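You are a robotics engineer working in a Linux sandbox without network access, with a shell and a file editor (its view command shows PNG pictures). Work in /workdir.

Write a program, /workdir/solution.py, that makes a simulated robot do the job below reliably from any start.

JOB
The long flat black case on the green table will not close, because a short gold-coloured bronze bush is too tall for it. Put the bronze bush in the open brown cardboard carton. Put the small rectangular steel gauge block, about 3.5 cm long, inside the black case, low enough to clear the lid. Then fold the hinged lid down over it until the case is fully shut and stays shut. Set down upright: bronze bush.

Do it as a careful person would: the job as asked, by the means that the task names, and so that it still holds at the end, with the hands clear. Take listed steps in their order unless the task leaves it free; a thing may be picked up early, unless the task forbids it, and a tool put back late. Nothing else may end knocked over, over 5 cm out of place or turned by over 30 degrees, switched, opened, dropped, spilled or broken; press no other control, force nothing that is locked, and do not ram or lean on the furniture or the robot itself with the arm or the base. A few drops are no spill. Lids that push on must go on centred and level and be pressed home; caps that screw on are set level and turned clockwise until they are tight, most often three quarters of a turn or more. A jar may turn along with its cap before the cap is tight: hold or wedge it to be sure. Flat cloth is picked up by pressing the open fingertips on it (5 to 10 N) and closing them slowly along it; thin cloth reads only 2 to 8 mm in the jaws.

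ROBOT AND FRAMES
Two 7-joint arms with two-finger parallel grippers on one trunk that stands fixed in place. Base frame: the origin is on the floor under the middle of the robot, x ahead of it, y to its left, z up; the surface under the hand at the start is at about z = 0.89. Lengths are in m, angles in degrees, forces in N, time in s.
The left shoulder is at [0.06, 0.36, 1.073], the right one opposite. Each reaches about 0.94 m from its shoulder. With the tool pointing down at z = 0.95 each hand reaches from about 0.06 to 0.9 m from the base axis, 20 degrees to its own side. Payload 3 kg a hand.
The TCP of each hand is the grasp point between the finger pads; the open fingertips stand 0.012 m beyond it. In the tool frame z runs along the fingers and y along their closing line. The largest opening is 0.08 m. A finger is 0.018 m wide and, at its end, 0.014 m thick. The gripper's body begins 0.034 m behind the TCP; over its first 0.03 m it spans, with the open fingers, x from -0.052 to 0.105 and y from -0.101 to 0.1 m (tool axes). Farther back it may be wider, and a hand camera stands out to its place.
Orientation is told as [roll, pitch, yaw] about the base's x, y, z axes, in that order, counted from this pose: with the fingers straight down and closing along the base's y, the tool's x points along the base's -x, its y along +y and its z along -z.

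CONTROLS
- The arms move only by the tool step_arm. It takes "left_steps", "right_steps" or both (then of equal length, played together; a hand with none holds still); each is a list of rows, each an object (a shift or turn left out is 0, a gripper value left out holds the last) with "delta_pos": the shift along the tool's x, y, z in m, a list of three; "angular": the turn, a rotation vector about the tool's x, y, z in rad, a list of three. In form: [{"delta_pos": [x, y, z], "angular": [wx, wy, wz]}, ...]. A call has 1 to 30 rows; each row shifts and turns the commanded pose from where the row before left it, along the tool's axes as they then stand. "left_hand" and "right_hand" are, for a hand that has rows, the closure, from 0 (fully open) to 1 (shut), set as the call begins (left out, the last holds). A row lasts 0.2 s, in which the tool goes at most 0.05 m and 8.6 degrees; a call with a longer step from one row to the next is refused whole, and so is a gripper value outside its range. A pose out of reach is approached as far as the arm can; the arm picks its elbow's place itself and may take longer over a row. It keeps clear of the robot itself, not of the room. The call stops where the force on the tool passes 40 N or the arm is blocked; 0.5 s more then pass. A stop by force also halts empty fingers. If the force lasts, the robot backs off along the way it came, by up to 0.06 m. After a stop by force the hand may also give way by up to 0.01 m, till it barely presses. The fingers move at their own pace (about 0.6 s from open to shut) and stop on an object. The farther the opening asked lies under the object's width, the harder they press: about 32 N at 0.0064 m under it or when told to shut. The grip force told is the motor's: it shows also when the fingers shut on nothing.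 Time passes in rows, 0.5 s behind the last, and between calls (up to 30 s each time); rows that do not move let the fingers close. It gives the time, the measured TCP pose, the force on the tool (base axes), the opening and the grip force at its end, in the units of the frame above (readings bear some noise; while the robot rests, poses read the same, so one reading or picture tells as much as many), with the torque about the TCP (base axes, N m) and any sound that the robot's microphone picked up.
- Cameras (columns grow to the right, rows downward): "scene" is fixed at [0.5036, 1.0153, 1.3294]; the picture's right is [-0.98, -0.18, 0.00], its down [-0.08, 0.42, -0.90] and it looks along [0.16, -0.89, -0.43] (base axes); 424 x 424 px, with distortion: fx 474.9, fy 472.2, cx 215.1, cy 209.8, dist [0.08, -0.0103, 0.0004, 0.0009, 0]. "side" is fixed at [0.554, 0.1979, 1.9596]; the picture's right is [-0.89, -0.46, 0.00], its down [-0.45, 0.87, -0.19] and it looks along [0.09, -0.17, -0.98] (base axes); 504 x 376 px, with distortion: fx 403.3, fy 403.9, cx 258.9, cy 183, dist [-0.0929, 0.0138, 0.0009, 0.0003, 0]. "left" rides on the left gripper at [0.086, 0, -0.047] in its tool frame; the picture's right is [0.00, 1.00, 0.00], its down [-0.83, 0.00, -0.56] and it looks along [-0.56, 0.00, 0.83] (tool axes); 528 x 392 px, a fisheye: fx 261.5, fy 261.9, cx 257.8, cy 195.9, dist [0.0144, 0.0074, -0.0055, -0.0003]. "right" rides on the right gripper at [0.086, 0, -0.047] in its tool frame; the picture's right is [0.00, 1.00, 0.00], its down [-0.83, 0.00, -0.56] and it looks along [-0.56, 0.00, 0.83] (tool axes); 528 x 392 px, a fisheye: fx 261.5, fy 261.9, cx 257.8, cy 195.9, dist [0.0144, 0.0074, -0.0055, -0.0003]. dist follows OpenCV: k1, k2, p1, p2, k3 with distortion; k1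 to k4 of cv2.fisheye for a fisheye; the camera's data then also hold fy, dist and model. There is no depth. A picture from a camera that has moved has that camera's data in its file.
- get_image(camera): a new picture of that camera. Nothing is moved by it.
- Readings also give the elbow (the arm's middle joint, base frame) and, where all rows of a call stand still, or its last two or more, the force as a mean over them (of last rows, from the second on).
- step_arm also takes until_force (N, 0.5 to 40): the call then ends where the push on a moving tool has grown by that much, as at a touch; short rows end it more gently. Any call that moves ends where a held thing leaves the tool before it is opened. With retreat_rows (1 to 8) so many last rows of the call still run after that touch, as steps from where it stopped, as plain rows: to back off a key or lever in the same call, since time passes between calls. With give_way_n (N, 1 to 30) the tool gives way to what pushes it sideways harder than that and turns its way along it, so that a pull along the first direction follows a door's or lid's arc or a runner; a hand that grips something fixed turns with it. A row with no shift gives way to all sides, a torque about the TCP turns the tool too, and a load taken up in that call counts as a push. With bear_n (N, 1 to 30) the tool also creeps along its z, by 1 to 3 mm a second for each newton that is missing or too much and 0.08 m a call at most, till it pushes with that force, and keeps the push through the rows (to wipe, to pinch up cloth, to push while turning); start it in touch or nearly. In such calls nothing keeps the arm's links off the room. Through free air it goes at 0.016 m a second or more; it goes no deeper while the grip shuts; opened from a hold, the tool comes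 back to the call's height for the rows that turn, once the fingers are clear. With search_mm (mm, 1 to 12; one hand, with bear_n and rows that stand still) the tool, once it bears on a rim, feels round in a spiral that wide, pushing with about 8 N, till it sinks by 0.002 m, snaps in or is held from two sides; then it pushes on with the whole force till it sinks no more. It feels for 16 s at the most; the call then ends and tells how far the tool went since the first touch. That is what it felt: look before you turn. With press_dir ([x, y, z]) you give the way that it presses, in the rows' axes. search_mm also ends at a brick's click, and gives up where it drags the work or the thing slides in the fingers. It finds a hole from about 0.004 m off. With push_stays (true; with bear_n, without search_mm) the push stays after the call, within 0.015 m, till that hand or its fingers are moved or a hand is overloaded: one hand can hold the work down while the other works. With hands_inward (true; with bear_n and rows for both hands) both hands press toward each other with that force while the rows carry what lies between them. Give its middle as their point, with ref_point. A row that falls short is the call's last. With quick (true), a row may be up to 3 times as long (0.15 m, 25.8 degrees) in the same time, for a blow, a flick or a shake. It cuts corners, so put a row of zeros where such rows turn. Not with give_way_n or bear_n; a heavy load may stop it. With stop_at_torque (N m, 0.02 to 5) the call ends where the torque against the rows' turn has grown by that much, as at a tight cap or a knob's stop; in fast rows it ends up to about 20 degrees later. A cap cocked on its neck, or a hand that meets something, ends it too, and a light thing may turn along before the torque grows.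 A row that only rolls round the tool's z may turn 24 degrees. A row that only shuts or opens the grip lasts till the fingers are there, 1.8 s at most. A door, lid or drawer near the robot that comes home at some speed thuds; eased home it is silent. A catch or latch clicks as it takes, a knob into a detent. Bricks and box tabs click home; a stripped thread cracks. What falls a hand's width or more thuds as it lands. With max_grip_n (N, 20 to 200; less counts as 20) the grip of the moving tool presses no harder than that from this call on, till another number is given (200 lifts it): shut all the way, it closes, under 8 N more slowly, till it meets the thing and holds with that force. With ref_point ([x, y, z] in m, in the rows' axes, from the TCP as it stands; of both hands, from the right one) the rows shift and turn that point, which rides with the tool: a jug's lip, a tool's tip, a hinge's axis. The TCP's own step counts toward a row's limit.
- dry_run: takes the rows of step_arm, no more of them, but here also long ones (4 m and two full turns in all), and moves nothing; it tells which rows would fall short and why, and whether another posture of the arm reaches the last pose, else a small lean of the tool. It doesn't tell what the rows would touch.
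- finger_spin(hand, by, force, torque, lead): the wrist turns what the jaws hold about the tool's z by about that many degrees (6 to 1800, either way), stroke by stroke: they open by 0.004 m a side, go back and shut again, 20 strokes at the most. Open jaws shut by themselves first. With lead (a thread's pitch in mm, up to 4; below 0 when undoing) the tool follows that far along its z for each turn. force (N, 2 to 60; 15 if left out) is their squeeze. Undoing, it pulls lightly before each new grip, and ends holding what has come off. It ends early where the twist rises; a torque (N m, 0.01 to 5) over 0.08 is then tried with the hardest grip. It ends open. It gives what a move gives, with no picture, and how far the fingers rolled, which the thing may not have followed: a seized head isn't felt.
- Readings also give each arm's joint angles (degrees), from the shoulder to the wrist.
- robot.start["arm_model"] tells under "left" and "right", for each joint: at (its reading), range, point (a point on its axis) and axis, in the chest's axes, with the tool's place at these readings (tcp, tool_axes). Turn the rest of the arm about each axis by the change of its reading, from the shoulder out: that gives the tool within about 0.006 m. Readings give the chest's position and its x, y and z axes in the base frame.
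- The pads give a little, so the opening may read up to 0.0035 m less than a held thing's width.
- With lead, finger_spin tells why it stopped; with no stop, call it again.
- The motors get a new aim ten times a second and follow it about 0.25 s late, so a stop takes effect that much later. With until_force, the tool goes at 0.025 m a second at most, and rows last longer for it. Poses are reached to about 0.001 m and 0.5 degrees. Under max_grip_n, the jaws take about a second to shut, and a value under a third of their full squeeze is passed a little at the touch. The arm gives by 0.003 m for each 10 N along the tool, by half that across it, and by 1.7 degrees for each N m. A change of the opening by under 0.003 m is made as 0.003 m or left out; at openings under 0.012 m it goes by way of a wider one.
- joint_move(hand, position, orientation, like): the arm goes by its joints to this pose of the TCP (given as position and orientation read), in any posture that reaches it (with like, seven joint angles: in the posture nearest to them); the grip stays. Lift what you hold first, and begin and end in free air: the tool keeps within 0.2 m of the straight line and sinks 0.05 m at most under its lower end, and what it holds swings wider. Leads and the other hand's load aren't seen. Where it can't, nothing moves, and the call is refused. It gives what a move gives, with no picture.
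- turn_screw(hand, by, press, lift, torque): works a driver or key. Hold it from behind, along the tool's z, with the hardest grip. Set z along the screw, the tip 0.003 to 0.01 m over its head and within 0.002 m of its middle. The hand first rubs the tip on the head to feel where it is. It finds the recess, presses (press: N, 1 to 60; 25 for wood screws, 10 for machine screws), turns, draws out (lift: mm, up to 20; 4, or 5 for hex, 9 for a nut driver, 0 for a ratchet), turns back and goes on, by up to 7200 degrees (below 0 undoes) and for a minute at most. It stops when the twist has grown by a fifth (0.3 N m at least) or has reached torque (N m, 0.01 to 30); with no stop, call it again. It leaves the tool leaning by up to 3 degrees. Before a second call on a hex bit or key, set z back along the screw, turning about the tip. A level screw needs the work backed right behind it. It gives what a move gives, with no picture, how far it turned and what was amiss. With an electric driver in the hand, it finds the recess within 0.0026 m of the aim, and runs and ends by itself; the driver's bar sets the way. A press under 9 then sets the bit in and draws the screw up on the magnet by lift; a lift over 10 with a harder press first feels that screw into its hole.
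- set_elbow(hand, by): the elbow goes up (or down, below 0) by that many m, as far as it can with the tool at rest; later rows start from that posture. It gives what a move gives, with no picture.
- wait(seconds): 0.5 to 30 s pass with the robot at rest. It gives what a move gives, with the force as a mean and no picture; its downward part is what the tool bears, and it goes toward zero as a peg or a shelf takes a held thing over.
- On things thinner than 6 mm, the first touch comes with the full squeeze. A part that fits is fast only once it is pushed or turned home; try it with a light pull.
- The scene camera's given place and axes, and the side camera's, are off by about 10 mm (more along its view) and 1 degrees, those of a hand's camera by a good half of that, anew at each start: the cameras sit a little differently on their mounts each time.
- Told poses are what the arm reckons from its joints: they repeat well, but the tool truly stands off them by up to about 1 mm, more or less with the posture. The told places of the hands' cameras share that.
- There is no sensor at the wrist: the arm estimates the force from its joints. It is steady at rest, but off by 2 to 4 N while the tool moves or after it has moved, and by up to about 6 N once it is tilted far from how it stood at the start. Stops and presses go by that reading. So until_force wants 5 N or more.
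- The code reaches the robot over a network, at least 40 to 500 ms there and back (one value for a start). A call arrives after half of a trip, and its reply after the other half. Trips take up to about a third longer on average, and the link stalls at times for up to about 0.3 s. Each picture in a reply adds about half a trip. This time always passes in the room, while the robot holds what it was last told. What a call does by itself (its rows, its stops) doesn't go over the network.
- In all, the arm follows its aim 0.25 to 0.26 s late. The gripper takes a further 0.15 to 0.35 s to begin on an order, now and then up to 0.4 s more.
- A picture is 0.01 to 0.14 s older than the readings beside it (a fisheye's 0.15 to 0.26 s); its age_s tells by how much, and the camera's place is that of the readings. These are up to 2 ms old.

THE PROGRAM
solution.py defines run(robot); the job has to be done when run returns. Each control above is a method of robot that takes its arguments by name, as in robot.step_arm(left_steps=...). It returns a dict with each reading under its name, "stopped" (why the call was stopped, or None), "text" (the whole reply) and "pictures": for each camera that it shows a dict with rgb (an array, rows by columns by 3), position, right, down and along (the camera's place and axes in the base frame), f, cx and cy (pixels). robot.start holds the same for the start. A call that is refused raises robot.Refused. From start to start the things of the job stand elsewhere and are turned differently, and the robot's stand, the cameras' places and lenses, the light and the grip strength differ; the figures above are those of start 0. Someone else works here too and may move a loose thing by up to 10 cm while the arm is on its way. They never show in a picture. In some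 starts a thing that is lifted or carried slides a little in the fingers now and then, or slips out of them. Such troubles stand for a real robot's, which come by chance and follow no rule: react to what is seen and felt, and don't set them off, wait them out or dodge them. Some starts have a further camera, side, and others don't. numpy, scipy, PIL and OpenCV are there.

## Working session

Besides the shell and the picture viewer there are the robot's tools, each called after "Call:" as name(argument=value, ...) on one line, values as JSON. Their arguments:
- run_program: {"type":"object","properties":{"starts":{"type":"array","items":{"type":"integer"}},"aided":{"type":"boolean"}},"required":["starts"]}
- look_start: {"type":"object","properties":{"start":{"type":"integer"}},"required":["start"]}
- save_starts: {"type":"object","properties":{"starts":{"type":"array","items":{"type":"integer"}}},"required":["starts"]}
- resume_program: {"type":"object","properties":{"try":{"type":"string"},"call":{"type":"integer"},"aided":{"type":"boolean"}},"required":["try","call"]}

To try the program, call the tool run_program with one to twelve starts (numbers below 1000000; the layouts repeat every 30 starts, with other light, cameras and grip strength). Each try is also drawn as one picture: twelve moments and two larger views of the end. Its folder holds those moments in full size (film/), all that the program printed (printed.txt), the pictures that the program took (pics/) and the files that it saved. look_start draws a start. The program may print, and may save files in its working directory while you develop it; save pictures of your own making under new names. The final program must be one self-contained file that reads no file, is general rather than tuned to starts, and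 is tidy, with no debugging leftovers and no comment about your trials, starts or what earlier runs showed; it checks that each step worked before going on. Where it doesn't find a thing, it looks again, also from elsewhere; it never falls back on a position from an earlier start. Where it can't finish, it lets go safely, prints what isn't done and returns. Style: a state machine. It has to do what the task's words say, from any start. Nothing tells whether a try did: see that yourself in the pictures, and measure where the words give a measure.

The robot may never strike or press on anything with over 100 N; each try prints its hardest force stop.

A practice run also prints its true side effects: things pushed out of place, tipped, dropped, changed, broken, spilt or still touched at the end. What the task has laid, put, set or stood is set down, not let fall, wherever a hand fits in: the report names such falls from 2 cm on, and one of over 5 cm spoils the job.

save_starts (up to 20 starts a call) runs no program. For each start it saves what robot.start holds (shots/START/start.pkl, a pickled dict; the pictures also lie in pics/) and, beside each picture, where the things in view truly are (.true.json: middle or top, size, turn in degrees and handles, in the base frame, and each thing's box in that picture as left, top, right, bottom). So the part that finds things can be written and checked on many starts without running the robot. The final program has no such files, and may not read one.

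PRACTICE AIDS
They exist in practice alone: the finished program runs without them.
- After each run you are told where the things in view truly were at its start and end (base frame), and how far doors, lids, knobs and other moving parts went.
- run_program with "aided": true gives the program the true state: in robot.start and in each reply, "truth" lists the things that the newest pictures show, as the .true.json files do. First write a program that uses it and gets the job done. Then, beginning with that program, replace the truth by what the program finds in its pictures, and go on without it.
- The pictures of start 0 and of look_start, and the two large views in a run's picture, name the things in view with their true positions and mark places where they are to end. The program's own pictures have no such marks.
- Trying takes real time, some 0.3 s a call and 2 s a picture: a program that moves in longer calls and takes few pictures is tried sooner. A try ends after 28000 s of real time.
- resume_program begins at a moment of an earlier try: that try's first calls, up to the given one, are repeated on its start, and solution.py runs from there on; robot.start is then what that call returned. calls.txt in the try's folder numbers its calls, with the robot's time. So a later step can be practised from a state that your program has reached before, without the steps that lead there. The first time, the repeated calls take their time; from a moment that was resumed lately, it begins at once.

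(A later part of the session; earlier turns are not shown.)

```bash
cd /workdir && ./build.sh && cat src/p5_arm.py src/p6_plan.py
```

```text
2010 solution.py


# ---------------------------------------------------------------- the arms

class Setback(Exception):
    """Something did not go as planned; the job backs off, looks again and tries anew."""


class FellShort(Setback):
    """The arm could not take the hand all the way."""


def balls(low, high, radius):
    """Balls that fill a box, as rows of x, y, z and radius."""
    spans = [np.linspace(a + radius, b - radius, 1 + int(np.ceil(((b - a) / radius - 2.01) / 1.5)))
             for a, b in zip(low, high)]
    return np.array([(*centre, radius) for centre in itertools.product(*spans)])


# The hand in its tool frame: one shut finger, and the body with the camera and the flange.
FINGER = np.vstack([balls((-0.009, 0, -0.012), (0.009, 0.014, 0.012), 0.005),
                    balls((-0.011, 0, -0.038), (0.011, 0.028, -0.012), 0.008)])
BODY = np.vstack([balls((-0.021, -0.102, -0.058), (0.021, 0.102, -0.034), 0.012),
                  balls((-0.032, -0.102, -0.15), (0.032, 0.102, -0.05), 0.032),
                  balls((-0.054, -0.017, -0.084), (-0.03, 0.017, -0.041), 0.012),
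                  balls((0.073, -0.016, -0.084), (0.112, 0.016, -0.043), 0.011),
                  balls((0.02, -0.015, -0.11), (0.09, 0.015, -0.08), 0.015),
                  balls((-0.046, -0.046, -0.3), (0.046, 0.046, -0.12), 0.046)])
# The wrist and the forearm, as balls: how far up the forearm, how far toward the side on which it bulges, the radius.
FOREARM = np.array([(0.0, -0.03, 0.05), (0.0, 0.02, 0.055), (0.0, 0.075, 0.053), (0.06, 0.088, 0.036),
                    (0.11, 0.082, 0.032), (0.16, 0.055, 0.042), (0.21, 0.005, 0.057), (0.28, 0.0, 0.057)])


def stacked(poses):
    return np.array([pose.p for pose in poses]), np.array([pose.axes for pose in poses])


def shortfall(value, least, ample, slack=0.0):
    """A cost: 0 for an ample value and 1 for the least that will do; steep in the slack below, then infinite."""
    cost = ramp(value, ample, least) ** 2 + 8 * ramp(value, least, least - slack - 1e-9)
    return np.where(value < least - slack, np.inf, cost)


class Arm:
    def __init__(self, robot, side):
        self.robot, self.side = robot, side
        self.sign = 1 if side == "left" else -1
        self.shoulder = SHOULDERS[side]
        self.camera = Camera()
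        self.load = None        # the corners of the held part, in the tool frame
        self.heard = ""
        self.read(robot.start)
        self.outward = self.sign * azimuth(self.pose.p - self.shoulder)

    # What the arm can reach

    def wrist(self, p, z):
        """The wrist's middle, and the direction in which it stands off the tool's axis."""
        on_axis = p - WRIST_BACK * z
        inward = self.shoulder - on_axis
        inward = unit(inward - np.sum(inward * z, axis=-1, keepdims=True) * z)
        return on_axis + WRIST_OFFSET * inward, inward

    def spare_reach(self, p, axes):
        return ARM_LENGTH - np.linalg.norm(self.wrist(p, axes[..., 2])[0] - self.shoulder, axis=-1)

    def twist(self, p, axes):
        """About the angle of the last joint."""
        inward = np.einsum("...i,...ij", self.wrist(p, axes[..., 2])[1], axes)
        angle = self.sign * np.degrees(np.arctan2(inward[..., 1], inward[..., 0]))
        middle = np.mean(TWIST_RANGE)
        return middle + wrap(angle - middle)

    def twisted(self, p, z, twist):
        """The pose with this place, direction of the fingers and twist."""
        x = Rotation.from_rotvec(-self.sign * np.radians(twist) * z).apply(self.wrist(p, z)[1])
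        return Pose(p, np.column_stack([x, np.cross(z, x), z]))

    def clearance(self, scene, p, axes, opening, load=None):
        """For each pose, the least gap between the things and the hand, its load or the forearm."""
        load = np.zeros((0, 3)) if load is None else load
        working = np.vstack([FINGER, FINGER * (1, -1, 1, 1), np.column_stack([load, np.zeros(len(load))])])
        local = np.vstack([working, BODY])
        travel = np.zeros(len(local))
        travel[:2 * len(FINGER)] = np.repeat((0.5, -0.5), len(FINGER))
        spread = np.multiply.outer(np.broadcast_to(opening, len(p)), travel)
        hand = p[:, None] + local[:, :3] @ axes.swapaxes(1, 2) + spread[..., None] * axes[:, None, :, 1]
        wrist, inward = self.wrist(p, axes[..., 2])
        bulge, forearm = self.sign * np.cross(inward, axes[..., 2]), unit(unit(self.shoulder - wrist) + 0.14 * UP)
        links = [wrist + along * forearm + aside * bulge for along, aside, _ in FOREARM]
        points = np.concatenate([hand, np.stack(links, axis=1)], axis=1)
        radii = np.concatenate([local[:, 3], FOREARM[:, 2]])
        return np.min(scene.gaps(points, np.arange(len(radii)) < len(working)) - radii, axis=1)

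    def strain(self, scene, poses, opening, load=None, rise=None, gap=(0.002, 0.016)):
        """The cost of each pose for being tight or at the arm's limits; infinite where it won't do.

        With a `rise`, the way in to each pose counts as well.
        """
        p, axes = stacked(poses)
        opening = np.broadcast_to(opening, len(p))
        twist = self.twist(p, axes)
        stages = [p] + [p + np.multiply.outer(rise, UP) - back * axes[..., 2] for back in WAY_IN if rise is not None]
        cost = (shortfall(np.minimum(twist - TWIST_RANGE[0], TWIST_RANGE[1] - twist), 0, 30)
                + 2 * shortfall(self.spare_reach(np.array(stages), axes).min(axis=0), 0.0, 0.03, slack=0.003))
        tightness = np.where(np.isfinite(cost), 0.0, np.inf)
        for staged in stages:
            left = np.flatnonzero(np.isfinite(tightness))
            if len(left):
                gaps = self.clearance(scene, staged[left], axes[left], opening[left], load)
                tightness[left] = np.maximum(tightness[left], shortfall(gaps, *gap, slack=0.005))
        return cost + 3 * tightness

    # Ways through free air

    def raised(self, pose, height):
        """A pose lifted to a height, and drawn toward the shoulder as far as the reach asks."""
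        if height <= pose.p[2]:
            return pose
        pose = pose.shifted((height - pose.p[2]) * UP)
        lack = 0.01 - self.spare_reach(pose.p, pose.axes)
        return pose.shifted(1.1 * max(lack, 0) * heading(azimuth(self.shoulder - pose.p)))

    def between(self, first, second):
        """The poses on a straight way that keeps the last joint within its range."""
        twists = [self.twist(pose.p, pose.axes) for pose in (first, second)]
        z0, z1 = first.axes[:, 2], second.axes[:, 2]
        turn = np.hypot(twists[1] - twists[0], np.degrees(np.arccos(min(z0 @ z1, 1.0))))
        count = 1 + int(max(np.linalg.norm(second.p - first.p) / 0.024, turn / 7))
        return [self.twisted(first.p + share * (second.p - first.p), unit(z0 + share * (z1 - z0)),
                             twists[0] + share * (twists[1] - twists[0])) for share in np.linspace(0, 1, count + 1)]

    def route(self, scene, goal, opening):
        """The lowest way to a goal, up, across and down, that keeps well clear of the things."""
        def gaps(leg):
            return self.clearance(scene, *stacked(leg), opening, self.load)

        best, widest = None, -np.inf
        for height in np.arange(TABLE_Z + 0.07, TABLE_Z + 0.4, 0.02):
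            stops = [self.pose, self.raised(self.pose, height), self.raised(goal, height), goal]
            up, across, down = (self.between(*pair) for pair in zip(stops, stops[1:]))
            if scene is None:
                return up + across + down
            rising, sinking = gaps(up), gaps(down)
            margin = min(gaps(across).min() - 0.025, rising.min() - 0.6 * min(rising[0], 0.025),
                         sinking.min() - 0.6 * min(sinking[-1], 0.025), self.spare_reach(*stacked(across)).min())
            if margin > widest:
                best, widest = up + up[-1:] + across + down[:1] + down, margin
            if margin >= 0:
                break
        if widest < -0.015:
            raise Setback("there is no clear way for the hand")
        return best

    # Moving and looking

    def read(self, reply):
        turn = Rotation.from_euler("xyz", reply[f"{self.side}_orientation"], degrees=True).as_matrix()
        self.pose = Pose(np.array(reply[f"{self.side}_position"]), turn @ tool_axes(90))
        self.opening = reply[f"{self.side}_gripper_width"]
        self.force = np.array(reply[f"{self.side}_ft_force"])
        self.heard += str(reply.get("heard") or "")
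        if self.load is not None and self.opening < EMPTY_JAWS:
            self.load = None
            raise Setback("the part has slipped out of the fingers")

    def rows(self, path, pace):
        """Rows for step_arm from the present pose along a path; a repeated pose makes a pause."""
        poses = [self.pose]
        for target in path:
            last = poses[-1]
            turn = np.degrees(np.linalg.norm(last.turn_to(target)))
            count = 1 + int(max(np.linalg.norm(target.p - last.p) / pace, turn / 8.4))
            poses += [last.toward(target, (index + 1) / count) for index in range(count)]
        return [dict(delta_pos=first.to_local(second.p).tolist(), angular=first.turn_to(second).tolist())
                for first, second in zip(poses, poses[1:])]

    def follow(self, path, pace, opening=None, **options):
        """Follows a path at `pace` m a row. Returns whether it got through without a stop."""
        if opening is not None:
            options[f"{self.side}_hand"] = float(np.clip(1 - opening / FULL_OPENING, 0, 1))
        rows = self.rows(path, pace)
        for index in range(0, len(rows), 30):
            reply = self.robot.step_arm(**{f"{self.side}_steps": rows[index:index + 30]}, **options)
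            self.read(reply)
            if reply["stopped"]:
                return False
        return True

    def move(self, path, pace, opening=None, **options):
        """Follows a path, and makes sure that the hand has arrived."""
        if not self.follow(path + path[-1:], pace, opening, **options):
            raise Setback("the hand was stopped on its way")
        if np.linalg.norm(self.pose.p - path[-1].p) > 0.005 or np.linalg.norm(self.pose.turn_to(path[-1])) > 0.07:
            raise FellShort("the hand fell short")

    def travel(self, scene, goal, opening=None):
        """Goes to a goal through free air; empty fingers are set to `opening` on the way."""
        opening = None if self.load is not None else opening
        self.move(self.route(scene, goal, max(opening or 0, self.opening)), 0.03, opening)

    def set_jaws(self, opening):
        self.follow([self.pose] * 2, 1.0, opening)

    def view(self, picture):
        return View(self.camera, picture, self.pose, self.opening, self.load)

    def look(self):
        return self.view(self.robot.get_image(camera=self.side)["pictures"][self.side])


# ---------------------------------------------------------------- planning

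def way_in(pose, rise=RISE):
    """The poses that lead to a grasp or a resting place, the outermost first."""
    return [pose.shifted(rise * UP).backed(back) for back in WAY_IN] + [pose]


def tip_drop(lean):
    """How far the fingers' lowest corner is under the TCP."""
    return TIP_LENGTH * np.cos(np.radians(lean)) + TIP_HALF_WIDTH * abs(np.sin(np.radians(lean)))


@dataclass(frozen=True, eq=False)
class Grasp:
    held: Thing             # the part as it lies once the jaws are shut
    pose: Pose
    opening: float
    widths: tuple           # between which the shut jaws must read
    lean: float             # of the hand when it sets the part down
    cost: float
    final: bool             # whether the part may go to its container in this hold, or only to the table

    @cached_property
    def corners(self):
        """The held part's corners in the tool frame."""
        return self.pose.to_local(self.held.solids()[0])

    @property
    def rise(self):
        """A hand that lies low comes in along its fingers, as it may have to reach under something."""
        return RISE if self.pose.axes[2, 2] < -np.cos(np.radians(42)) else 0.0

    def shuts_freely(self, arm, scene):
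        """Whether no wall stands between the fingers."""
        openings = np.linspace(self.opening, 0, 8)
        return arm.clearance(scene, *stacked([self.pose] * len(openings)), openings).min() > -0.004

    def resting_pose(self, spot, closing):
        """The hand's pose when the part rests on a spot."""
        axes = tool_axes(closing, self.lean)
        corners = self.corners @ axes.T
        return Pose(spot - (*corners[:, :2].mean(axis=0), corners[:, 2].min()), axes)


def tipping_grasps(block):
    """For a block that stands on end: a hand that leans the other way after the move lays it down."""
    corners = block.frame.to_local(block.solids()[0])
    for side, skew, (lean, later), play in itertools.product(
            range(0, 360, 90), range(-30, 31, 10), TIPPING_TURNS, (0.011, 0.006)):
        span = 2 * np.abs(corners @ heading(side + skew)).max()
        place = block.frame.p + (block.floor - TABLE_Z + 0.72 * block.height) * UP
        yield Grasp(replace(block, yaw=block.yaw + skew), Pose(place, tool_axes(block.yaw + side + skew, lean)),
                    span + 2 * play, (EMPTY_JAWS, span + 0.008), later,
                    (skew / 18) ** 2 + (lean / 45) ** 2 + 100 * (0.011 - play), final=True)


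def block_grasps(block):
    """Across the block's width, where jaws that are askew turn it as they shut, or from end to end.

    Askew from end to end, the jaws pinch only two edges: that will do just to move the block to a better place.
    """
    length, breadth = block.footprint
    holds = []      # the closing line, the shift of the TCP, how the block turns, its width in the jaws, a cost
    for skew, shift in itertools.product(range(-48, 49, 8), (0, -0.008, 0.008)):
        holds.append((90 + skew, shift * heading(0), skew, breadth, (skew / 24) ** 2 + 25 * abs(shift)))
    for skew, shift in itertools.product(range(-35, 36, 7), (0, -0.004, 0.004)):
        if not shift or abs(skew) < 25:
            cost = 0.7 + 2 * bool(skew) + (skew / 20) ** 2 + 200 * abs(shift)
            holds.append((skew, shift * heading(90 + skew), 0, length, cost))
    corners = block.frame.to_local(block.solids()[0])
    for (closing, shift, turn, width, cost), flip, lean, play in itertools.product(
            holds, (0, 180), (25, 18, 9, 0, -10, -20, -28, -35, -40, -44, -47, -50), (0.011, 0.006)):
        span = 2 * np.abs((corners - shift) @ heading(closing)).max()
        middle = block.frame.to_base(shift + (block.floor - TABLE_Z + TIP_GAP + tip_drop(lean)) * UP)
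        yield Grasp(replace(block, yaw=block.yaw + turn), Pose(middle, tool_axes(block.yaw + closing + flip, lean)),
                    span + 2 * play, (width - 0.008, span + 0.008), lean,
                    cost + (lean / 45) ** 2 + 100 * (0.011 - play), final=(closing - turn) % 90 == 0)


def bush_holds(bush):
    """The closing lines for a bush, each with its skew and the hand's leans before and after the move.

    Jaws that are askew turn a lying bush as they shut. A hand that leans the other way after the move stands a
    lying bush up, or lays a standing one down; so a bush that is upside down takes two such moves.
    """
    level = [(lean, lean) for lean in (22, 14, 7, 0, -10, -22, -35)]
    if bush.standing:
        return [(closing, 0, *leans) for closing in range(0, 360, 10)
                for leans in level + list(QUARTER_TURNS if bush.top < 0 else ())]
    return [(bush.yaw + side + skew, skew, *leans) for side in range(0, 360, 90) for skew in range(-36, 37, 12)
            for leans in level + list(QUARTER_TURNS if side % 180 and abs(skew) < 30 else ())]


def bush_grasps(bush):
    corners = bush.solids()[0] - bush.middle
    for (closing, skew, lean, later), play in itertools.product(bush_holds(bush), (0.012, 0.006)):
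        axes, held = tool_axes(closing, lean), replace(bush, yaw=bush.yaw + skew)
        top_rise = bush.top * (tool_axes(closing, later) @ axes.T @ held.axis)[2]
        if top_rise < -0.5 and not bush.standing:
            continue
        cost = (skew / 18) ** 2 + 100 * (0.012 - play)
        if lean == later:
            cost += (lean / 30) ** 2 + (0 if bush.right_way_up else 5)
            gaps = (0.006, 0.01, 0.014) if bush.standing else (TIP_GAP,)
            places = [(bush.frame.p + shift * heading(closing + 90), gap, 70 * (gap - gaps[0]) + 150 * abs(shift))
                      for gap in gaps for shift in (0, -0.004, 0.004)]
        else:
            cost += (75 - abs(lean - later)) / 12
            middle = bush.middle + 0.003 * (lean < -30) * axes[:, 0]
            sinking = bush.floor + TIP_GAP + tip_drop(lean) - middle[2]
            places = [(middle + axes[:, 2] * sinking / axes[2, 2], TIP_GAP, 0)]
        span = 2 * np.abs(corners @ axes[:, 1]).max()
        for (x, y, _), gap, extra in places:
            yield Grasp(held, Pose(np.array([x, y, bush.floor + gap + tip_drop(lean)]), axes), span + 2 * play,
                        (BUSH_DIAMETER - 0.004, span + 0.003), later, cost + extra, final=top_rise > 0.5)


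def grasps_for(part):
    if isinstance(part, Bush):
        return bush_grasps(part)
    return block_grasps(part) if part.right_way_up else tipping_grasps(part)


def case_spots(case):
    """Pairs of a resting place and its cost."""
    return [(case.frame.to_base((along, across, CASE_FLOOR)), 3 * abs(along) + 20 * abs(across))
            for along in (0, -0.04, 0.04, -0.08, 0.08) for across in (0, 0.01, 0.02, -0.01)]


def carton_spots(scene):
    spots = scene.carton.frame.to_base(list(itertools.product(
        np.arange(-0.125, 0.13, 0.025), (-0.035, -0.018, 0, 0.018, 0.035), [CARTON_FLOOR])))
    costs = 4 * shortfall(scene.floor.grid.read(scene.floor.room, spots), 0.03, 0.07)
    return [(spots[index], costs[index]) for index in np.argsort(costs)[:30] if np.isfinite(costs[index])]


def table_spots(scene, part):
    """Bare places on which a part can be put down for a better grasp."""
    spots = scene.table.grid.points()[::10, ::10].reshape(-1, 3)
    spots = spots[scene.table.grid.read(scene.table.room, spots) > 0.04]
    way = np.linalg.norm(spots - part.frame.p, axis=-1)
    costs = (shortfall(np.min([box.distance(spots) for box in scene.boxes], axis=0), 0.045, 0.13) + way
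             + shortfall(REACH - nearest_shoulder(spots), 0.12, 0.25))
    return [(spots[index], costs[index]) for index in np.argsort(costs)[:30] if np.isfinite(costs[index])]


class Planner:
    """Chooses poses for the arms, and keeps away from those that have failed."""

    def __init__(self, arms):
        self.arms = arms
        self.failed = []

    def costs(self, arm, scene, poses, opening, load=None, **limits):
        costs = arm.strain(scene, poses, opening, load, **limits)
        p, axes = stacked(poses)
        for pose in (pose for side, pose in self.failed if side == arm.side):
            alike = np.sum(axes * pose.axes, axis=(1, 2)) > 1 + 2 * np.cos(np.radians(12))
            costs += 4 * (alike & (np.linalg.norm(p - pose.p, axis=-1) < 0.03))
        return costs

    def placings(self, scene, arm, grasp, spots):
        """Pairs of a cost and a pose in which a grasped part rests on one of the spots, the best first."""
        options = [(cost, grasp.resting_pose(spot, closing))
                   for spot, cost in spots for closing in scene.case.yaw + np.arange(0, 360, 12)]
        if not options:
            return []
        costs, poses = zip(*options)
        costs = costs + self.costs(arm, scene, poses, grasp.opening, grasp.corners, rise=RISE)
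        return [(costs[index], poses[index]) for index in np.argsort(costs) if np.isfinite(costs[index])]

    def transfer(self, scene, part, spots, final):
        """The cost, arm and grasp of the best way to bring a part to one of the spots, for good if `final`."""
        grasps = [grasp for grasp in grasps_for(part) if grasp.final or not final]
        best, placing_costs = (np.inf, None, None), {}
        if not grasps:
            return best
        poses, openings, rises = zip(*((grasp.pose, grasp.opening, grasp.rise) for grasp in grasps))
        options = [(grasp.cost + cost, arm, grasp) for arm in self.arms
                   for grasp, cost in zip(grasps, self.costs(arm, scene, poses, openings, rise=rises))]
        floor = min((cost for _, cost in spots), default=np.inf)
        for cost, arm, grasp in sorted(options, key=lambda option: option[0]):
            if cost + floor + 0.1 >= best[0]:
                break
            alike = (arm.side, grasp.lean, round(grasp.pose.p[2], 3), round(grasp.pose.axes[2, 0], 2))
            if alike not in placing_costs:
                placing_costs[alike] = next(iter(self.placings(scene, arm, grasp, spots)), (np.inf,))[0]
            if cost + placing_costs[alike] < best[0] and grasp.shuts_freely(arm, scene):
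                best = (cost + placing_costs[alike], arm, grasp)
        return best

    def lookout(self, scene, arms, point, normal, distances, eyes_before):
        """The arm and pose for a good picture of a face with this middle and normal, from another side than before."""
        poses, eyes, costs = [], [], []
        for closing, lean, slant, distance in itertools.product(
                range(0, 360, 20), (0, -15, -30, 12, 25), (5, 13, 22, 35), distances):
            axes = tool_axes(closing, lean)
            sight = axes @ (-np.sin(np.radians(slant)), 0, np.cos(np.radians(slant)))
            pose = Pose(point - distance * sight - axes @ CAMERA_PLACE, axes)
            in_picture = np.radians(slant + 9) * distance > 0.02
            if in_picture and pose.p[2] > LOWEST_LOOKOUT and sight @ normal < -0.5:
                poses.append(pose)
                eyes.append(point - distance * sight)
                costs.append(4 * (1 + sight @ normal) + 1.3 * np.log(distance) + (lean / 60) ** 2 + (slant < 10) * 0.2)
        eyes, gap = np.array(eyes), (0.03, 0.05) if min(distances) > 0.1 else (0.013, 0.025)
        costs = np.where(scene.in_sight(eyes, point), costs, np.inf)
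        for eye in eyes_before:
            costs += 2 * ramp(np.linalg.norm(unit(eyes - point) - unit(eye - point), axis=-1), 0.5, 0.1)
        options = []
        for rank, arm in enumerate(arms):
            turn = np.abs(arm.twist(*stacked(poses)) - arm.twist(arm.pose.p, arm.pose.axes))
            total = costs + self.costs(arm, scene, poses, FULL_OPENING, gap=gap) + turn / 250 + 0.7 * rank
            options.append((total.min(), arm, poses[np.argmin(total)]))
        cost, arm, pose = min(options, key=lambda option: option[0])
        return (arm, pose) if np.isfinite(cost) else (None, None)

    def carton_stroke(self, scene, after):
        """The arm and path with which shut fingertips push the carton's wall from inside, to give the later scene."""
        swing = wrap(after.carton.yaw - scene.carton.yaw, 180)
        after = replace(after, carton=replace(after.carton, yaw=scene.carton.yaw + swing))
        side = np.sign(scene.carton.frame.to_local(after.carton.frame.p)[1])
        end = np.sign(swing) * side
        place = (end * CARTON_LEVER, side * (CARTON_SIZE[1] / 2 - 0.037), CARTON_SIZE[2] - 0.006)
        options = []
        for arm, turn, lean in itertools.product(self.arms, range(0, 360, 90), (0, 12, -12, -24)):
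            first, last = (Pose(state.carton.frame.to_base(place), tool_axes(scene.carton.yaw + turn, lean))
                           for state in (scene, after))
            cost = self.costs(arm, scene, [first], 0.0) + self.costs(arm, after, [last], 0.0) + (lean / 20) ** 2
            options.append((cost[0], arm, [first, last.shifted(0.02 * side * after.carton.frame.axes[:, 1]), last]))
        cost, arm, path = min(options, key=lambda option: option[0])
        if not np.isfinite(cost):
            raise Setback("no hand can reach into the carton")
        return arm, path

    def lid_stroke(self, scene, goal):
        """The arm and path with which shut fingertips swing the lid to an angle; it begins above the lid."""
        case = scene.case
        behind = 1 if goal <= max(case.lid, LID_AJAR) else -1
        start = max(case.lid, LID_AJAR) + 20 * behind
        angles = np.linspace(start, goal, 2 + int(abs(goal - start) / 7))
        options = []
        for arm, along, turn in itertools.product(self.arms, (0, -0.05, 0.05, -0.1, 0.1), (0, 180)):
            contact = (along, LID_CONTACT, LID_THICKNESS * (behind > 0))
            offset = TIP_LENGTH * UP - behind * TIP_HALF_WIDTH * case.frame.axes[:, 1]
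            path = [Pose(replace(case, lid=angle).lid_frame.to_base(contact) + offset, tool_axes(case.yaw + turn))
                    for angle in angles]
            path.insert(0, arm.raised(path[0], TABLE_Z + 0.16))
            costs = self.costs(arm, scene.with_lid(0), path, 0.0)
            options.append((costs.max() + 8 * abs(along), arm, path))
        cost, arm, path = min(options, key=lambda option: option[0])
        if not np.isfinite(cost):
            raise Setback("no hand can reach the lid")
        return arm, path
```

Call:
run_program(starts=[80,120,121,122,123,124,125,126], aided=true)

```text
start 80: the program ran to its end; ended at 350 s after 125 calls; force stops 0; side effects: none; picture: runs/027_start80/film.png
truly, at the start (base frame, m): bronze bush middle [0.659, -0.065, 0.906], turned 90.0 degrees; parts carton top [0.6, 0.42, 0.893], turned -49.0 degrees; gauge block middle [0.822, 0.111, 0.897], turned 39.0 degrees; gauge case top [0.659, -0.065, 0.894], turned 93.0 degrees; gauge case lid middle [0.664, -0.134, 0.955], turned to 105.0 degrees (shut 0.0, open 105.0); red clipboard clip middle [0.573, -0.182, 0.901], turned to -0.0 degrees (shut 0.0, open 28.0); red clipboard middle [0.559, -0.313, 0.896], turned 84.0 degrees; job list sheet middle [0.559, -0.325, 0.893], its own corners [[0.441, -0.45, 0.893], [0.65, -0.47, 0.893], [0.677, -0.201, 0.893], [0.468, -0.181, 0.893]], 100% lying open; black gauge case middle [0.659, -0.065, 0.899], turned 93.0 degrees; open parts carton middle [0.6, 0.42, 0.92], turned -49.0 degrees; marker pen middle [0.531, 0.492, 0.902], turned -26.0 degrees; stores slip middle [0.859, -0.098, 0.89], its own corners [[0.912, -0.146, 0.89], [0.896, -0.037, 0.89], [0.807, -0.05, 0.89],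 [0.823, -0.159, 0.89]], 100% lying open
truly, at the end (base frame, m): bronze bush middle [0.654, 0.404, 0.905], turned -21.0 degrees; parts carton top [0.6, 0.42, 0.893], turned -49.0 degrees; gauge block middle [0.659, -0.068, 0.901], turned 2.0 degrees; gauge case top [0.659, -0.065, 0.894], turned 93.0 degrees; gauge case lid middle [0.661, -0.065, 0.914], turned to -0.0 degrees (shut 0.0, open 105.0); marker pen middle [0.531, 0.492, 0.902], turned -26.0 degrees; open parts carton middle [0.6, 0.42, 0.92], turned -49.0 degrees; job list sheet middle [0.559, -0.325, 0.893], its own corners [[0.441, -0.45, 0.893], [0.65, -0.47, 0.893], [0.677, -0.201, 0.893], [0.468, -0.181, 0.893]], 100% lying open; red clipboard middle [0.559, -0.313, 0.896], turned 84.0 degrees
truly, parts that move: gauge case lid turns from 0 (shut) to 105 (open) degrees: 105 at the start, -0 to 105 on the way, -0 at the end; red clipboard clip turns from 0 (shut) to 28 (open) degrees: -0 at the start, -0 to -0 on the way, -0 at the end
grasp: the part has slipped out of the fingers
grasp: the gauge block is no longer where it was
The job is done.
t 349.4 pictures 42 surveys 1

start 120: the program ran to its end; ended at 641 s after 212 calls; force stops 0; side effects: none; picture: runs/027_start120/film.png
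truly, at the start (base frame, m): bronze bush middle [0.659, -0.065, 0.906], turned 90.0 degrees; parts carton top [0.742, 0.42, 0.893], turned 92.0 degrees; gauge block middle [0.909, 0.204, 0.897], turned -111.0 degrees; gauge case top [0.659, -0.065, 0.894], turned 93.0 degrees; gauge case lid middle [0.664, -0.134, 0.955], turned to 105.0 degrees (shut 0.0, open 105.0); marker pen middle [0.752, 0.32, 0.902], turned 116.0 degrees; red clipboard clip middle [0.573, -0.182, 0.901], turned to -0.0 degrees (shut 0.0, open 28.0); open parts carton middle [0.742, 0.42, 0.92], turned 92.0 degrees; red clipboard middle [0.559, -0.313, 0.896], turned 84.0 degrees; job list sheet middle [0.559, -0.325, 0.893], its own corners [[0.441, -0.45, 0.893], [0.65, -0.47, 0.893], [0.677, -0.201, 0.893], [0.468, -0.181, 0.893]], 100% lying open; black gauge case middle [0.659, -0.065, 0.899], turned 93.0 degrees
truly, at the end (base frame, m): bronze bush middle [0.739, 0.447, 0.905], turned 103.0 degrees; parts carton top [0.742, 0.42, 0.893], turned 92.0 degrees; gauge block middle [0.654, -0.066, 0.898], turned 83.0 degrees; gauge case top [0.659, -0.066, 0.894], turned 93.0 degrees; gauge case lid middle [0.66, -0.065, 0.914], turned to -0.0 degrees (shut 0.0, open 105.0); job list sheet middle [0.559, -0.325, 0.893], its own corners [[0.441, -0.45, 0.893], [0.65, -0.47, 0.893], [0.677, -0.201, 0.893], [0.468, -0.181, 0.893]], 100% lying open; red clipboard middle [0.559, -0.313, 0.896], turned 84.0 degrees
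truly, parts that move: gauge case lid turns from 0 (shut) to 105 (open) degrees: 105 at the start, -0 to 105 on the way, -0 at the end; red clipboard clip turns from 0 (shut) to 28 (open) degrees: -0 at the start, -0 to -0 on the way, -0 at the end
grasp: the part has slipped out of the fingers
carry: the part has slipped out of the fingers
The job is done.
t 641.0 pictures 62 surveys 1

start 121: the program ran to its end; ended at 351 s after 128 calls; force stops 0; side effects: none; picture: runs/027_start121/film.png
truly, at the start (base frame, m): bronze bush middle [0.659, -0.065, 0.906], turned 90.0 degrees; parts carton top [0.751, 0.457, 0.893], turned 75.0 degrees; gauge block middle [0.734, -0.161, 0.897], turned -43.0 degrees; gauge case top [0.659, -0.065, 0.894], turned 93.0 degrees; gauge case lid middle [0.664, -0.134, 0.955], turned to 105.0 degrees (shut 0.0, open 105.0); red clipboard clip middle [0.573, -0.182, 0.901], turned to -0.0 degrees (shut 0.0, open 28.0); red clipboard middle [0.559, -0.313, 0.896], turned 84.0 degrees; job list sheet middle [0.559, -0.325, 0.893], its own corners [[0.441, -0.45, 0.893], [0.65, -0.47, 0.893], [0.677, -0.201, 0.893], [0.468, -0.181, 0.893]], 100% lying open; black gauge case middle [0.659, -0.065, 0.899], turned 93.0 degrees; marker pen middle [0.73, 0.359, 0.902], turned 98.0 degrees
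truly, at the end (base frame, m): bronze bush middle [0.755, 0.513, 0.905], turned 69.0 degrees; parts carton top [0.751, 0.457, 0.893], turned 75.0 degrees; gauge block middle [0.659, -0.067, 0.898], turned -70.0 degrees; gauge case top [0.659, -0.065, 0.894], turned 93.0 degrees; gauge case lid middle [0.661, -0.065, 0.914], turned to -0.0 degrees (shut 0.0, open 105.0); job list sheet middle [0.568, -0.319, 0.893], its own corners [[0.445, -0.437, 0.893], [0.652, -0.468, 0.893], [0.692, -0.201, 0.893], [0.484, -0.17, 0.893]], 100% lying open
truly, parts that move: gauge case lid turns from 0 (shut) to 105 (open) degrees: 105 at the start, -0 to 105 on the way, -0 at the end; red clipboard clip turns from 0 (shut) to 28 (open) degrees: -0 at the start, -0 to -0 on the way, -0 at the end
grasp: the jaws have not got the bronze bush
carry: the part has slipped out of the fingers
grasp: the part has slipped out of the fingers
grasp: the part has slipped out of the fingers
The job is done.
t 351.4 pictures 42 surveys 1

start 122: the program ran to its end; ended at 210 s after 66 calls; force stops 0; side effects: none; picture: runs/027_start122/film.png
truly, at the start (base frame, m): bronze bush middle [0.659, -0.015, 0.906], turned 90.0 degrees; parts carton top [0.665, 0.399, 0.893], turned 158.0 degrees; gauge block middle [0.787, 0.173, 0.897], turned 106.0 degrees; gauge case top [0.659, -0.015, 0.894], turned 93.0 degrees; gauge case lid middle [0.664, -0.084, 0.955], turned to 105.0 degrees (shut 0.0, open 105.0); red clipboard clip middle [0.573, -0.132, 0.901], turned to -0.0 degrees (shut 0.0, open 28.0); red clipboard middle [0.559, -0.263, 0.896], turned 84.0 degrees; job list sheet middle [0.559, -0.275, 0.893], its own corners [[0.441, -0.4, 0.893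], [0.65, -0.42, 0.893], [0.677, -0.151, 0.893], [0.468, -0.131, 0.893]], 100% lying open; open parts carton middle [0.665, 0.399, 0.92], turned 158.0 degrees; marker pen middle [0.759, 0.366, 0.902], turned -179.0 degrees; black gauge case middle [0.659, -0.015, 0.899], turned 93.0 degrees; stores slip middle [0.859, -0.048, 0.89], its own corners [[0.912, -0.096, 0.89], [0.896, 0.013, 0.89], [0.807, 0.0, 0.89], [0.823, -0.109, 0.89]], 100% lying open; packing list sheet middle [0.86, -0.292, 0.89], its own corners [[0.943, -0.135, 0.89], [0.73, -0.173, 0.891], [0.778, -0.448, 0.89], [0.991, -0.41, 0.89]], 100% lying open
truly, at the end (base frame, m): bronze bush middle [0.643, 0.41, 0.905], turned 72.0 degrees; parts carton top [0.665, 0.399, 0.893], turned 158.0 degrees; gauge block middle [0.655, -0.017, 0.901], turned 3.0 degrees; gauge case top [0.659, -0.015, 0.894], turned 93.0 degrees; gauge case lid middle [0.661, -0.015, 0.914], turned to -0.0 degrees (shut 0.0, open 105.0)
truly, parts that move: gauge case lid turns from 0 (shut) to 105 (open) degrees: 105 at the start, -0 to 105 on the way, -0 at the end; red clipboard clip turns from 0 (shut) to 28 (open) degrees: -0 at the start, -0 to -0 on the way, -0 at the end
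The job is done.
t 209.8 pictures 22 surveys 1

start 123: the program ran to its end; ended at 266 s after 81 calls; force stops 0; side effects: none; picture: runs/027_start123/film.png
truly, at the start (base frame, m): bronze bush middle [0.659, -0.015, 0.906], turned 90.0 degrees; parts carton top [0.632, 0.504, 0.893], turned -134.0 degrees; gauge block middle [0.902, 0.113, 0.897], turned 27.0 degrees; gauge case top [0.659, -0.015, 0.894], turned 93.0 degrees; gauge case lid middle [0.664, -0.084, 0.955], turned to 105.0 degrees (shut 0.0, open 105.0); job list sheet middle [0.559, -0.275, 0.893], its own corners [[0.441, -0.4, 0.893], [0.65, -0.42, 0.893], [0.677, -0.151, 0.893], [0.468, -0.131, 0.893]], 100% lying open; red clipboard middle [0.559, -0.263, 0.896], turned 84.0 degrees; red clipboard clip middle [0.573, -0.132, 0.901], turned to -0.0 degrees (shut 0.0, open 28.0); black gauge case middle [0.659, -0.015, 0.899], turned 93.0 degrees; open parts carton middle [0.632, 0.504, 0.92], turned -134.0 degrees; packing list sheet middle [0.86, -0.292, 0.89], its own corners [[0.943, -0.135, 0.89], [0.73, -0.173, 0.891], [0.778, -0.448, 0.89], [0.991, -0.41, 0.89]], 100% lying open; marker pen middle [0.698, 0.579, 0.902], turned -111.0 degrees; stores slip middle [0.859, -0.048, 0.89], its own corners [[0.912, -0.096, 0.89], [0.896, 0.013, 0.89], [0.807, 0.0, 0.89], [0.823, -0.109, 0.89]], 100% lying open
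truly, at the end (base frame, m): bronze bush middle [0.602, 0.5, 0.905], turned 141.0 degrees; parts carton top [0.632, 0.504, 0.893], turned -134.0 degrees; gauge block middle [0.662, -0.024, 0.901], turned 3.0 degrees; gauge case top [0.659, -0.016, 0.894], turned 93.0 degrees; gauge case lid middle [0.66, -0.016, 0.914], turned to -0.0 degrees (shut 0.0, open 105.0); open parts carton middle [0.632, 0.504, 0.92], turned -134.0 degrees
truly, parts that move: gauge case lid turns from 0 (shut) to 105 (open) degrees: 105 at the start, -0 to 105 on the way, -0 at the end; red clipboard clip turns from 0 (shut) to 28 (open) degrees: -0 at the start, -0 to -0 on the way, -0 at the end
grasp: the jaws have not got the bronze bush
The job is done.
t 266.3 pictures 27 surveys 1

start 124: the program ran to its end; ended at 194 s after 67 calls; force stops 0; side effects: none; picture: runs/027_start124/film.png
truly, at the start (base frame, m): bronze bush middle [0.709, -0.065, 0.906], turned 90.0 degrees; parts carton top [0.635, 0.324, 0.893], turned -81.0 degrees; gauge block middle [0.912, 0.213, 0.897], turned -157.0 degrees; gauge case top [0.709, -0.065, 0.894], turned 93.0 degrees; gauge case lid middle [0.714, -0.134, 0.955], turned to 105.0 degrees (shut 0.0, open 105.0); open parts carton middle [0.635, 0.324, 0.92], turned -81.0 degrees; marker pen middle [0.615, 0.422, 0.902], turned -58.0 degrees; job list sheet middle [0.609, -0.325, 0.893], its own corners [[0.491, -0.45, 0.893], [0.7, -0.47, 0.893], [0.727, -0.201, 0.893], [0.518, -0.181, 0.893]], 100% lying open; red clipboard middle [0.609, -0.313, 0.896], turned 84.0 degrees; red clipboard clip middle [0.623, -0.182, 0.901], turned to -0.0 degrees (shut 0.0, open 28.0); black gauge case middle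 [0.709, -0.065, 0.899], turned 93.0 degrees
truly, at the end (base frame, m): bronze bush middle [0.623, 0.274, 0.905], turned -170.0 degrees; parts carton top [0.635, 0.324, 0.893], turned -81.0 degrees; gauge block middle [0.712, -0.067, 0.901], turned 68.0 degrees; gauge case top [0.709, -0.066, 0.894], turned 93.0 degrees; gauge case lid middle [0.711, -0.066, 0.914], turned to -0.0 degrees (shut 0.0, open 105.0); marker pen middle [0.615, 0.422, 0.902], turned -58.0 degrees
truly, parts that move: gauge case lid turns from 0 (shut) to 105 (open) degrees: 105 at the start, -0 to 105 on the way, -0 at the end; red clipboard clip turns from 0 (shut) to 28 (open) degrees: -0 at the start, -0 to -0 on the way, -0 at the end
The job is done.
t 194.3 pictures 22 surveys 1

start 125: the program ran to its end; ended at 260 s after 82 calls; force stops 0; side effects: none; picture: runs/027_start125/film.png
truly, at the start (base frame, m): bronze bush middle [0.659, -0.065, 0.906], turned 90.0 degrees; parts carton top [0.62, 0.244, 0.893], turned -90.0 degrees; gauge block middle [0.833, 0.116, 0.897], turned 20.0 degrees; gauge case top [0.659, -0.065, 0.894], turned 93.0 degrees; gauge case lid middle [0.664, -0.134, 0.955], turned to 105.0 degrees (shut 0.0, open 105.0); open parts carton middle [0.62, 0.244, 0.92], turned -90.0 degrees; marker pen middle [0.614, 0.344, 0.902], turned -67.0 degrees; red clipboard clip middle [0.573, -0.182, 0.901], turned to -0.0 degrees (shut 0.0, open 28.0); red clipboard middle [0.559, -0.312, 0.896], turned 84.0 degrees; job list sheet middle [0.559, -0.325, 0.893], its own corners [[0.441, -0.449, 0.893], [0.65, -0.47, 0.893], [0.677, -0.201, 0.893], [0.468, -0.181, 0.893]], 100% lying open; black gauge case middle [0.659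, -0.065, 0.899], turned 93.0 degrees; packing list sheet middle [0.861, -0.341, 0.89], its own corners [[0.943, -0.185, 0.89], [0.73, -0.223, 0.891], [0.778, -0.497, 0.89], [0.991, -0.46, 0.89]], 100% lying open; stores slip middle [0.859, -0.098, 0.89], its own corners [[0.912, -0.146, 0.89], [0.896, -0.037, 0.89], [0.807, -0.049, 0.89], [0.823, -0.158, 0.89]], 100% lying open
truly, at the end (base frame, m): bronze bush middle [0.618, 0.198, 0.905], turned -179.0 degrees; parts carton top [0.62, 0.244, 0.893], turned -90.0 degrees; gauge block middle [0.657, -0.067, 0.901], turned 105.0 degrees; gauge case top [0.659, -0.065, 0.894], turned 93.0 degrees; gauge case lid middle [0.661, -0.065, 0.914], turned to -0.0 degrees (shut 0.0, open 105.0); job list sheet middle [0.559, -0.325, 0.893], its own corners [[0.441, -0.449, 0.893], [0.65, -0.47, 0.893], [0.677, -0.201, 0.893], [0.468, -0.181, 0.893]], 100% lying open; red clipboard middle [0.559, -0.312, 0.896], turned 84.0 degrees
truly, parts that move: gauge case lid turns from 0 (shut) to 105 (open) degrees: 105 at the start, -0 to 105 on the way, -0 at the end; red clipboard clip turns from 0 (shut) to 28 (open) degrees: -0 at the start, -0 to -0 on the way, -0 at the end
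grasp: the jaws have not got the gauge block
The job is done.
t 260.3 pictures 27 surveys 1

start 126: the program ran to its end; ended at 239 s after 80 calls; force stops 0; side effects: none; picture: runs/027_start126/film.png
truly, at the start (base frame, m): bronze bush middle [0.659, -0.015, 0.906], turned 90.0 degrees; parts carton top [0.551, 0.272, 0.893], turned 85.0 degrees; gauge block middle [0.859, 0.21, 0.897], turned -91.0 degrees; gauge case top [0.659, -0.015, 0.894], turned 93.0 degrees; gauge case lid middle [0.664, -0.084, 0.955], turned to 105.0 degrees (shut 0.0, open 105.0); open parts carton middle [0.551, 0.272, 0.92], turned 85.0 degrees; red clipboard clip middle [0.573, -0.132, 0.901], turned to -0.0 degrees (shut 0.0, open 28.0); marker pen middle [0.548, 0.172, 0.902], turned 108.0 degrees; red clipboard middle [0.559, -0.263, 0.896], turned 84.0 degrees; job list sheet middle [0.559, -0.275, 0.893], its own corners [[0.441, -0.4, 0.893], [0.65, -0.42, 0.893], [0.677, -0.151, 0.893], [0.468, -0.131, 0.893]], 100% lying open; black gauge case middle [0.659, -0.015, 0.899], turned 93.0 degrees; packing list sheet middle [0.86, -0.292, 0.89], its own corners [[0.943, -0.135, 0.89], [0.73, -0.173, 0.891], [0.778, -0.448, 0.89], [0.991, -0.41, 0.89]], 100% lying open
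truly, at the end (base frame, m): bronze bush middle [0.571, 0.312, 0.905], turned 22.0 degrees; parts carton top [0.551, 0.272, 0.893], turned 85.0 degrees; gauge block middle [0.658, -0.014, 0.901], turned 158.0 degrees; gauge case top [0.659, -0.016, 0.894], turned 93.0 degrees; gauge case lid middle [0.661, -0.016, 0.914], turned to -0.0 degrees (shut 0.0, open 105.0)
truly, parts that move: gauge case lid turns from 0 (shut) to 105 (open) degrees: 105 at the start, -0 to 105 on the way, -0 at the end; red clipboard clip turns from 0 (shut) to 28 (open) degrees: -0 at the start, -0 to -0 on the way, -0 at the end
grasp: the jaws have not got the bronze bush
The job is done.
t 238.9 pictures 27 surveys 1
```

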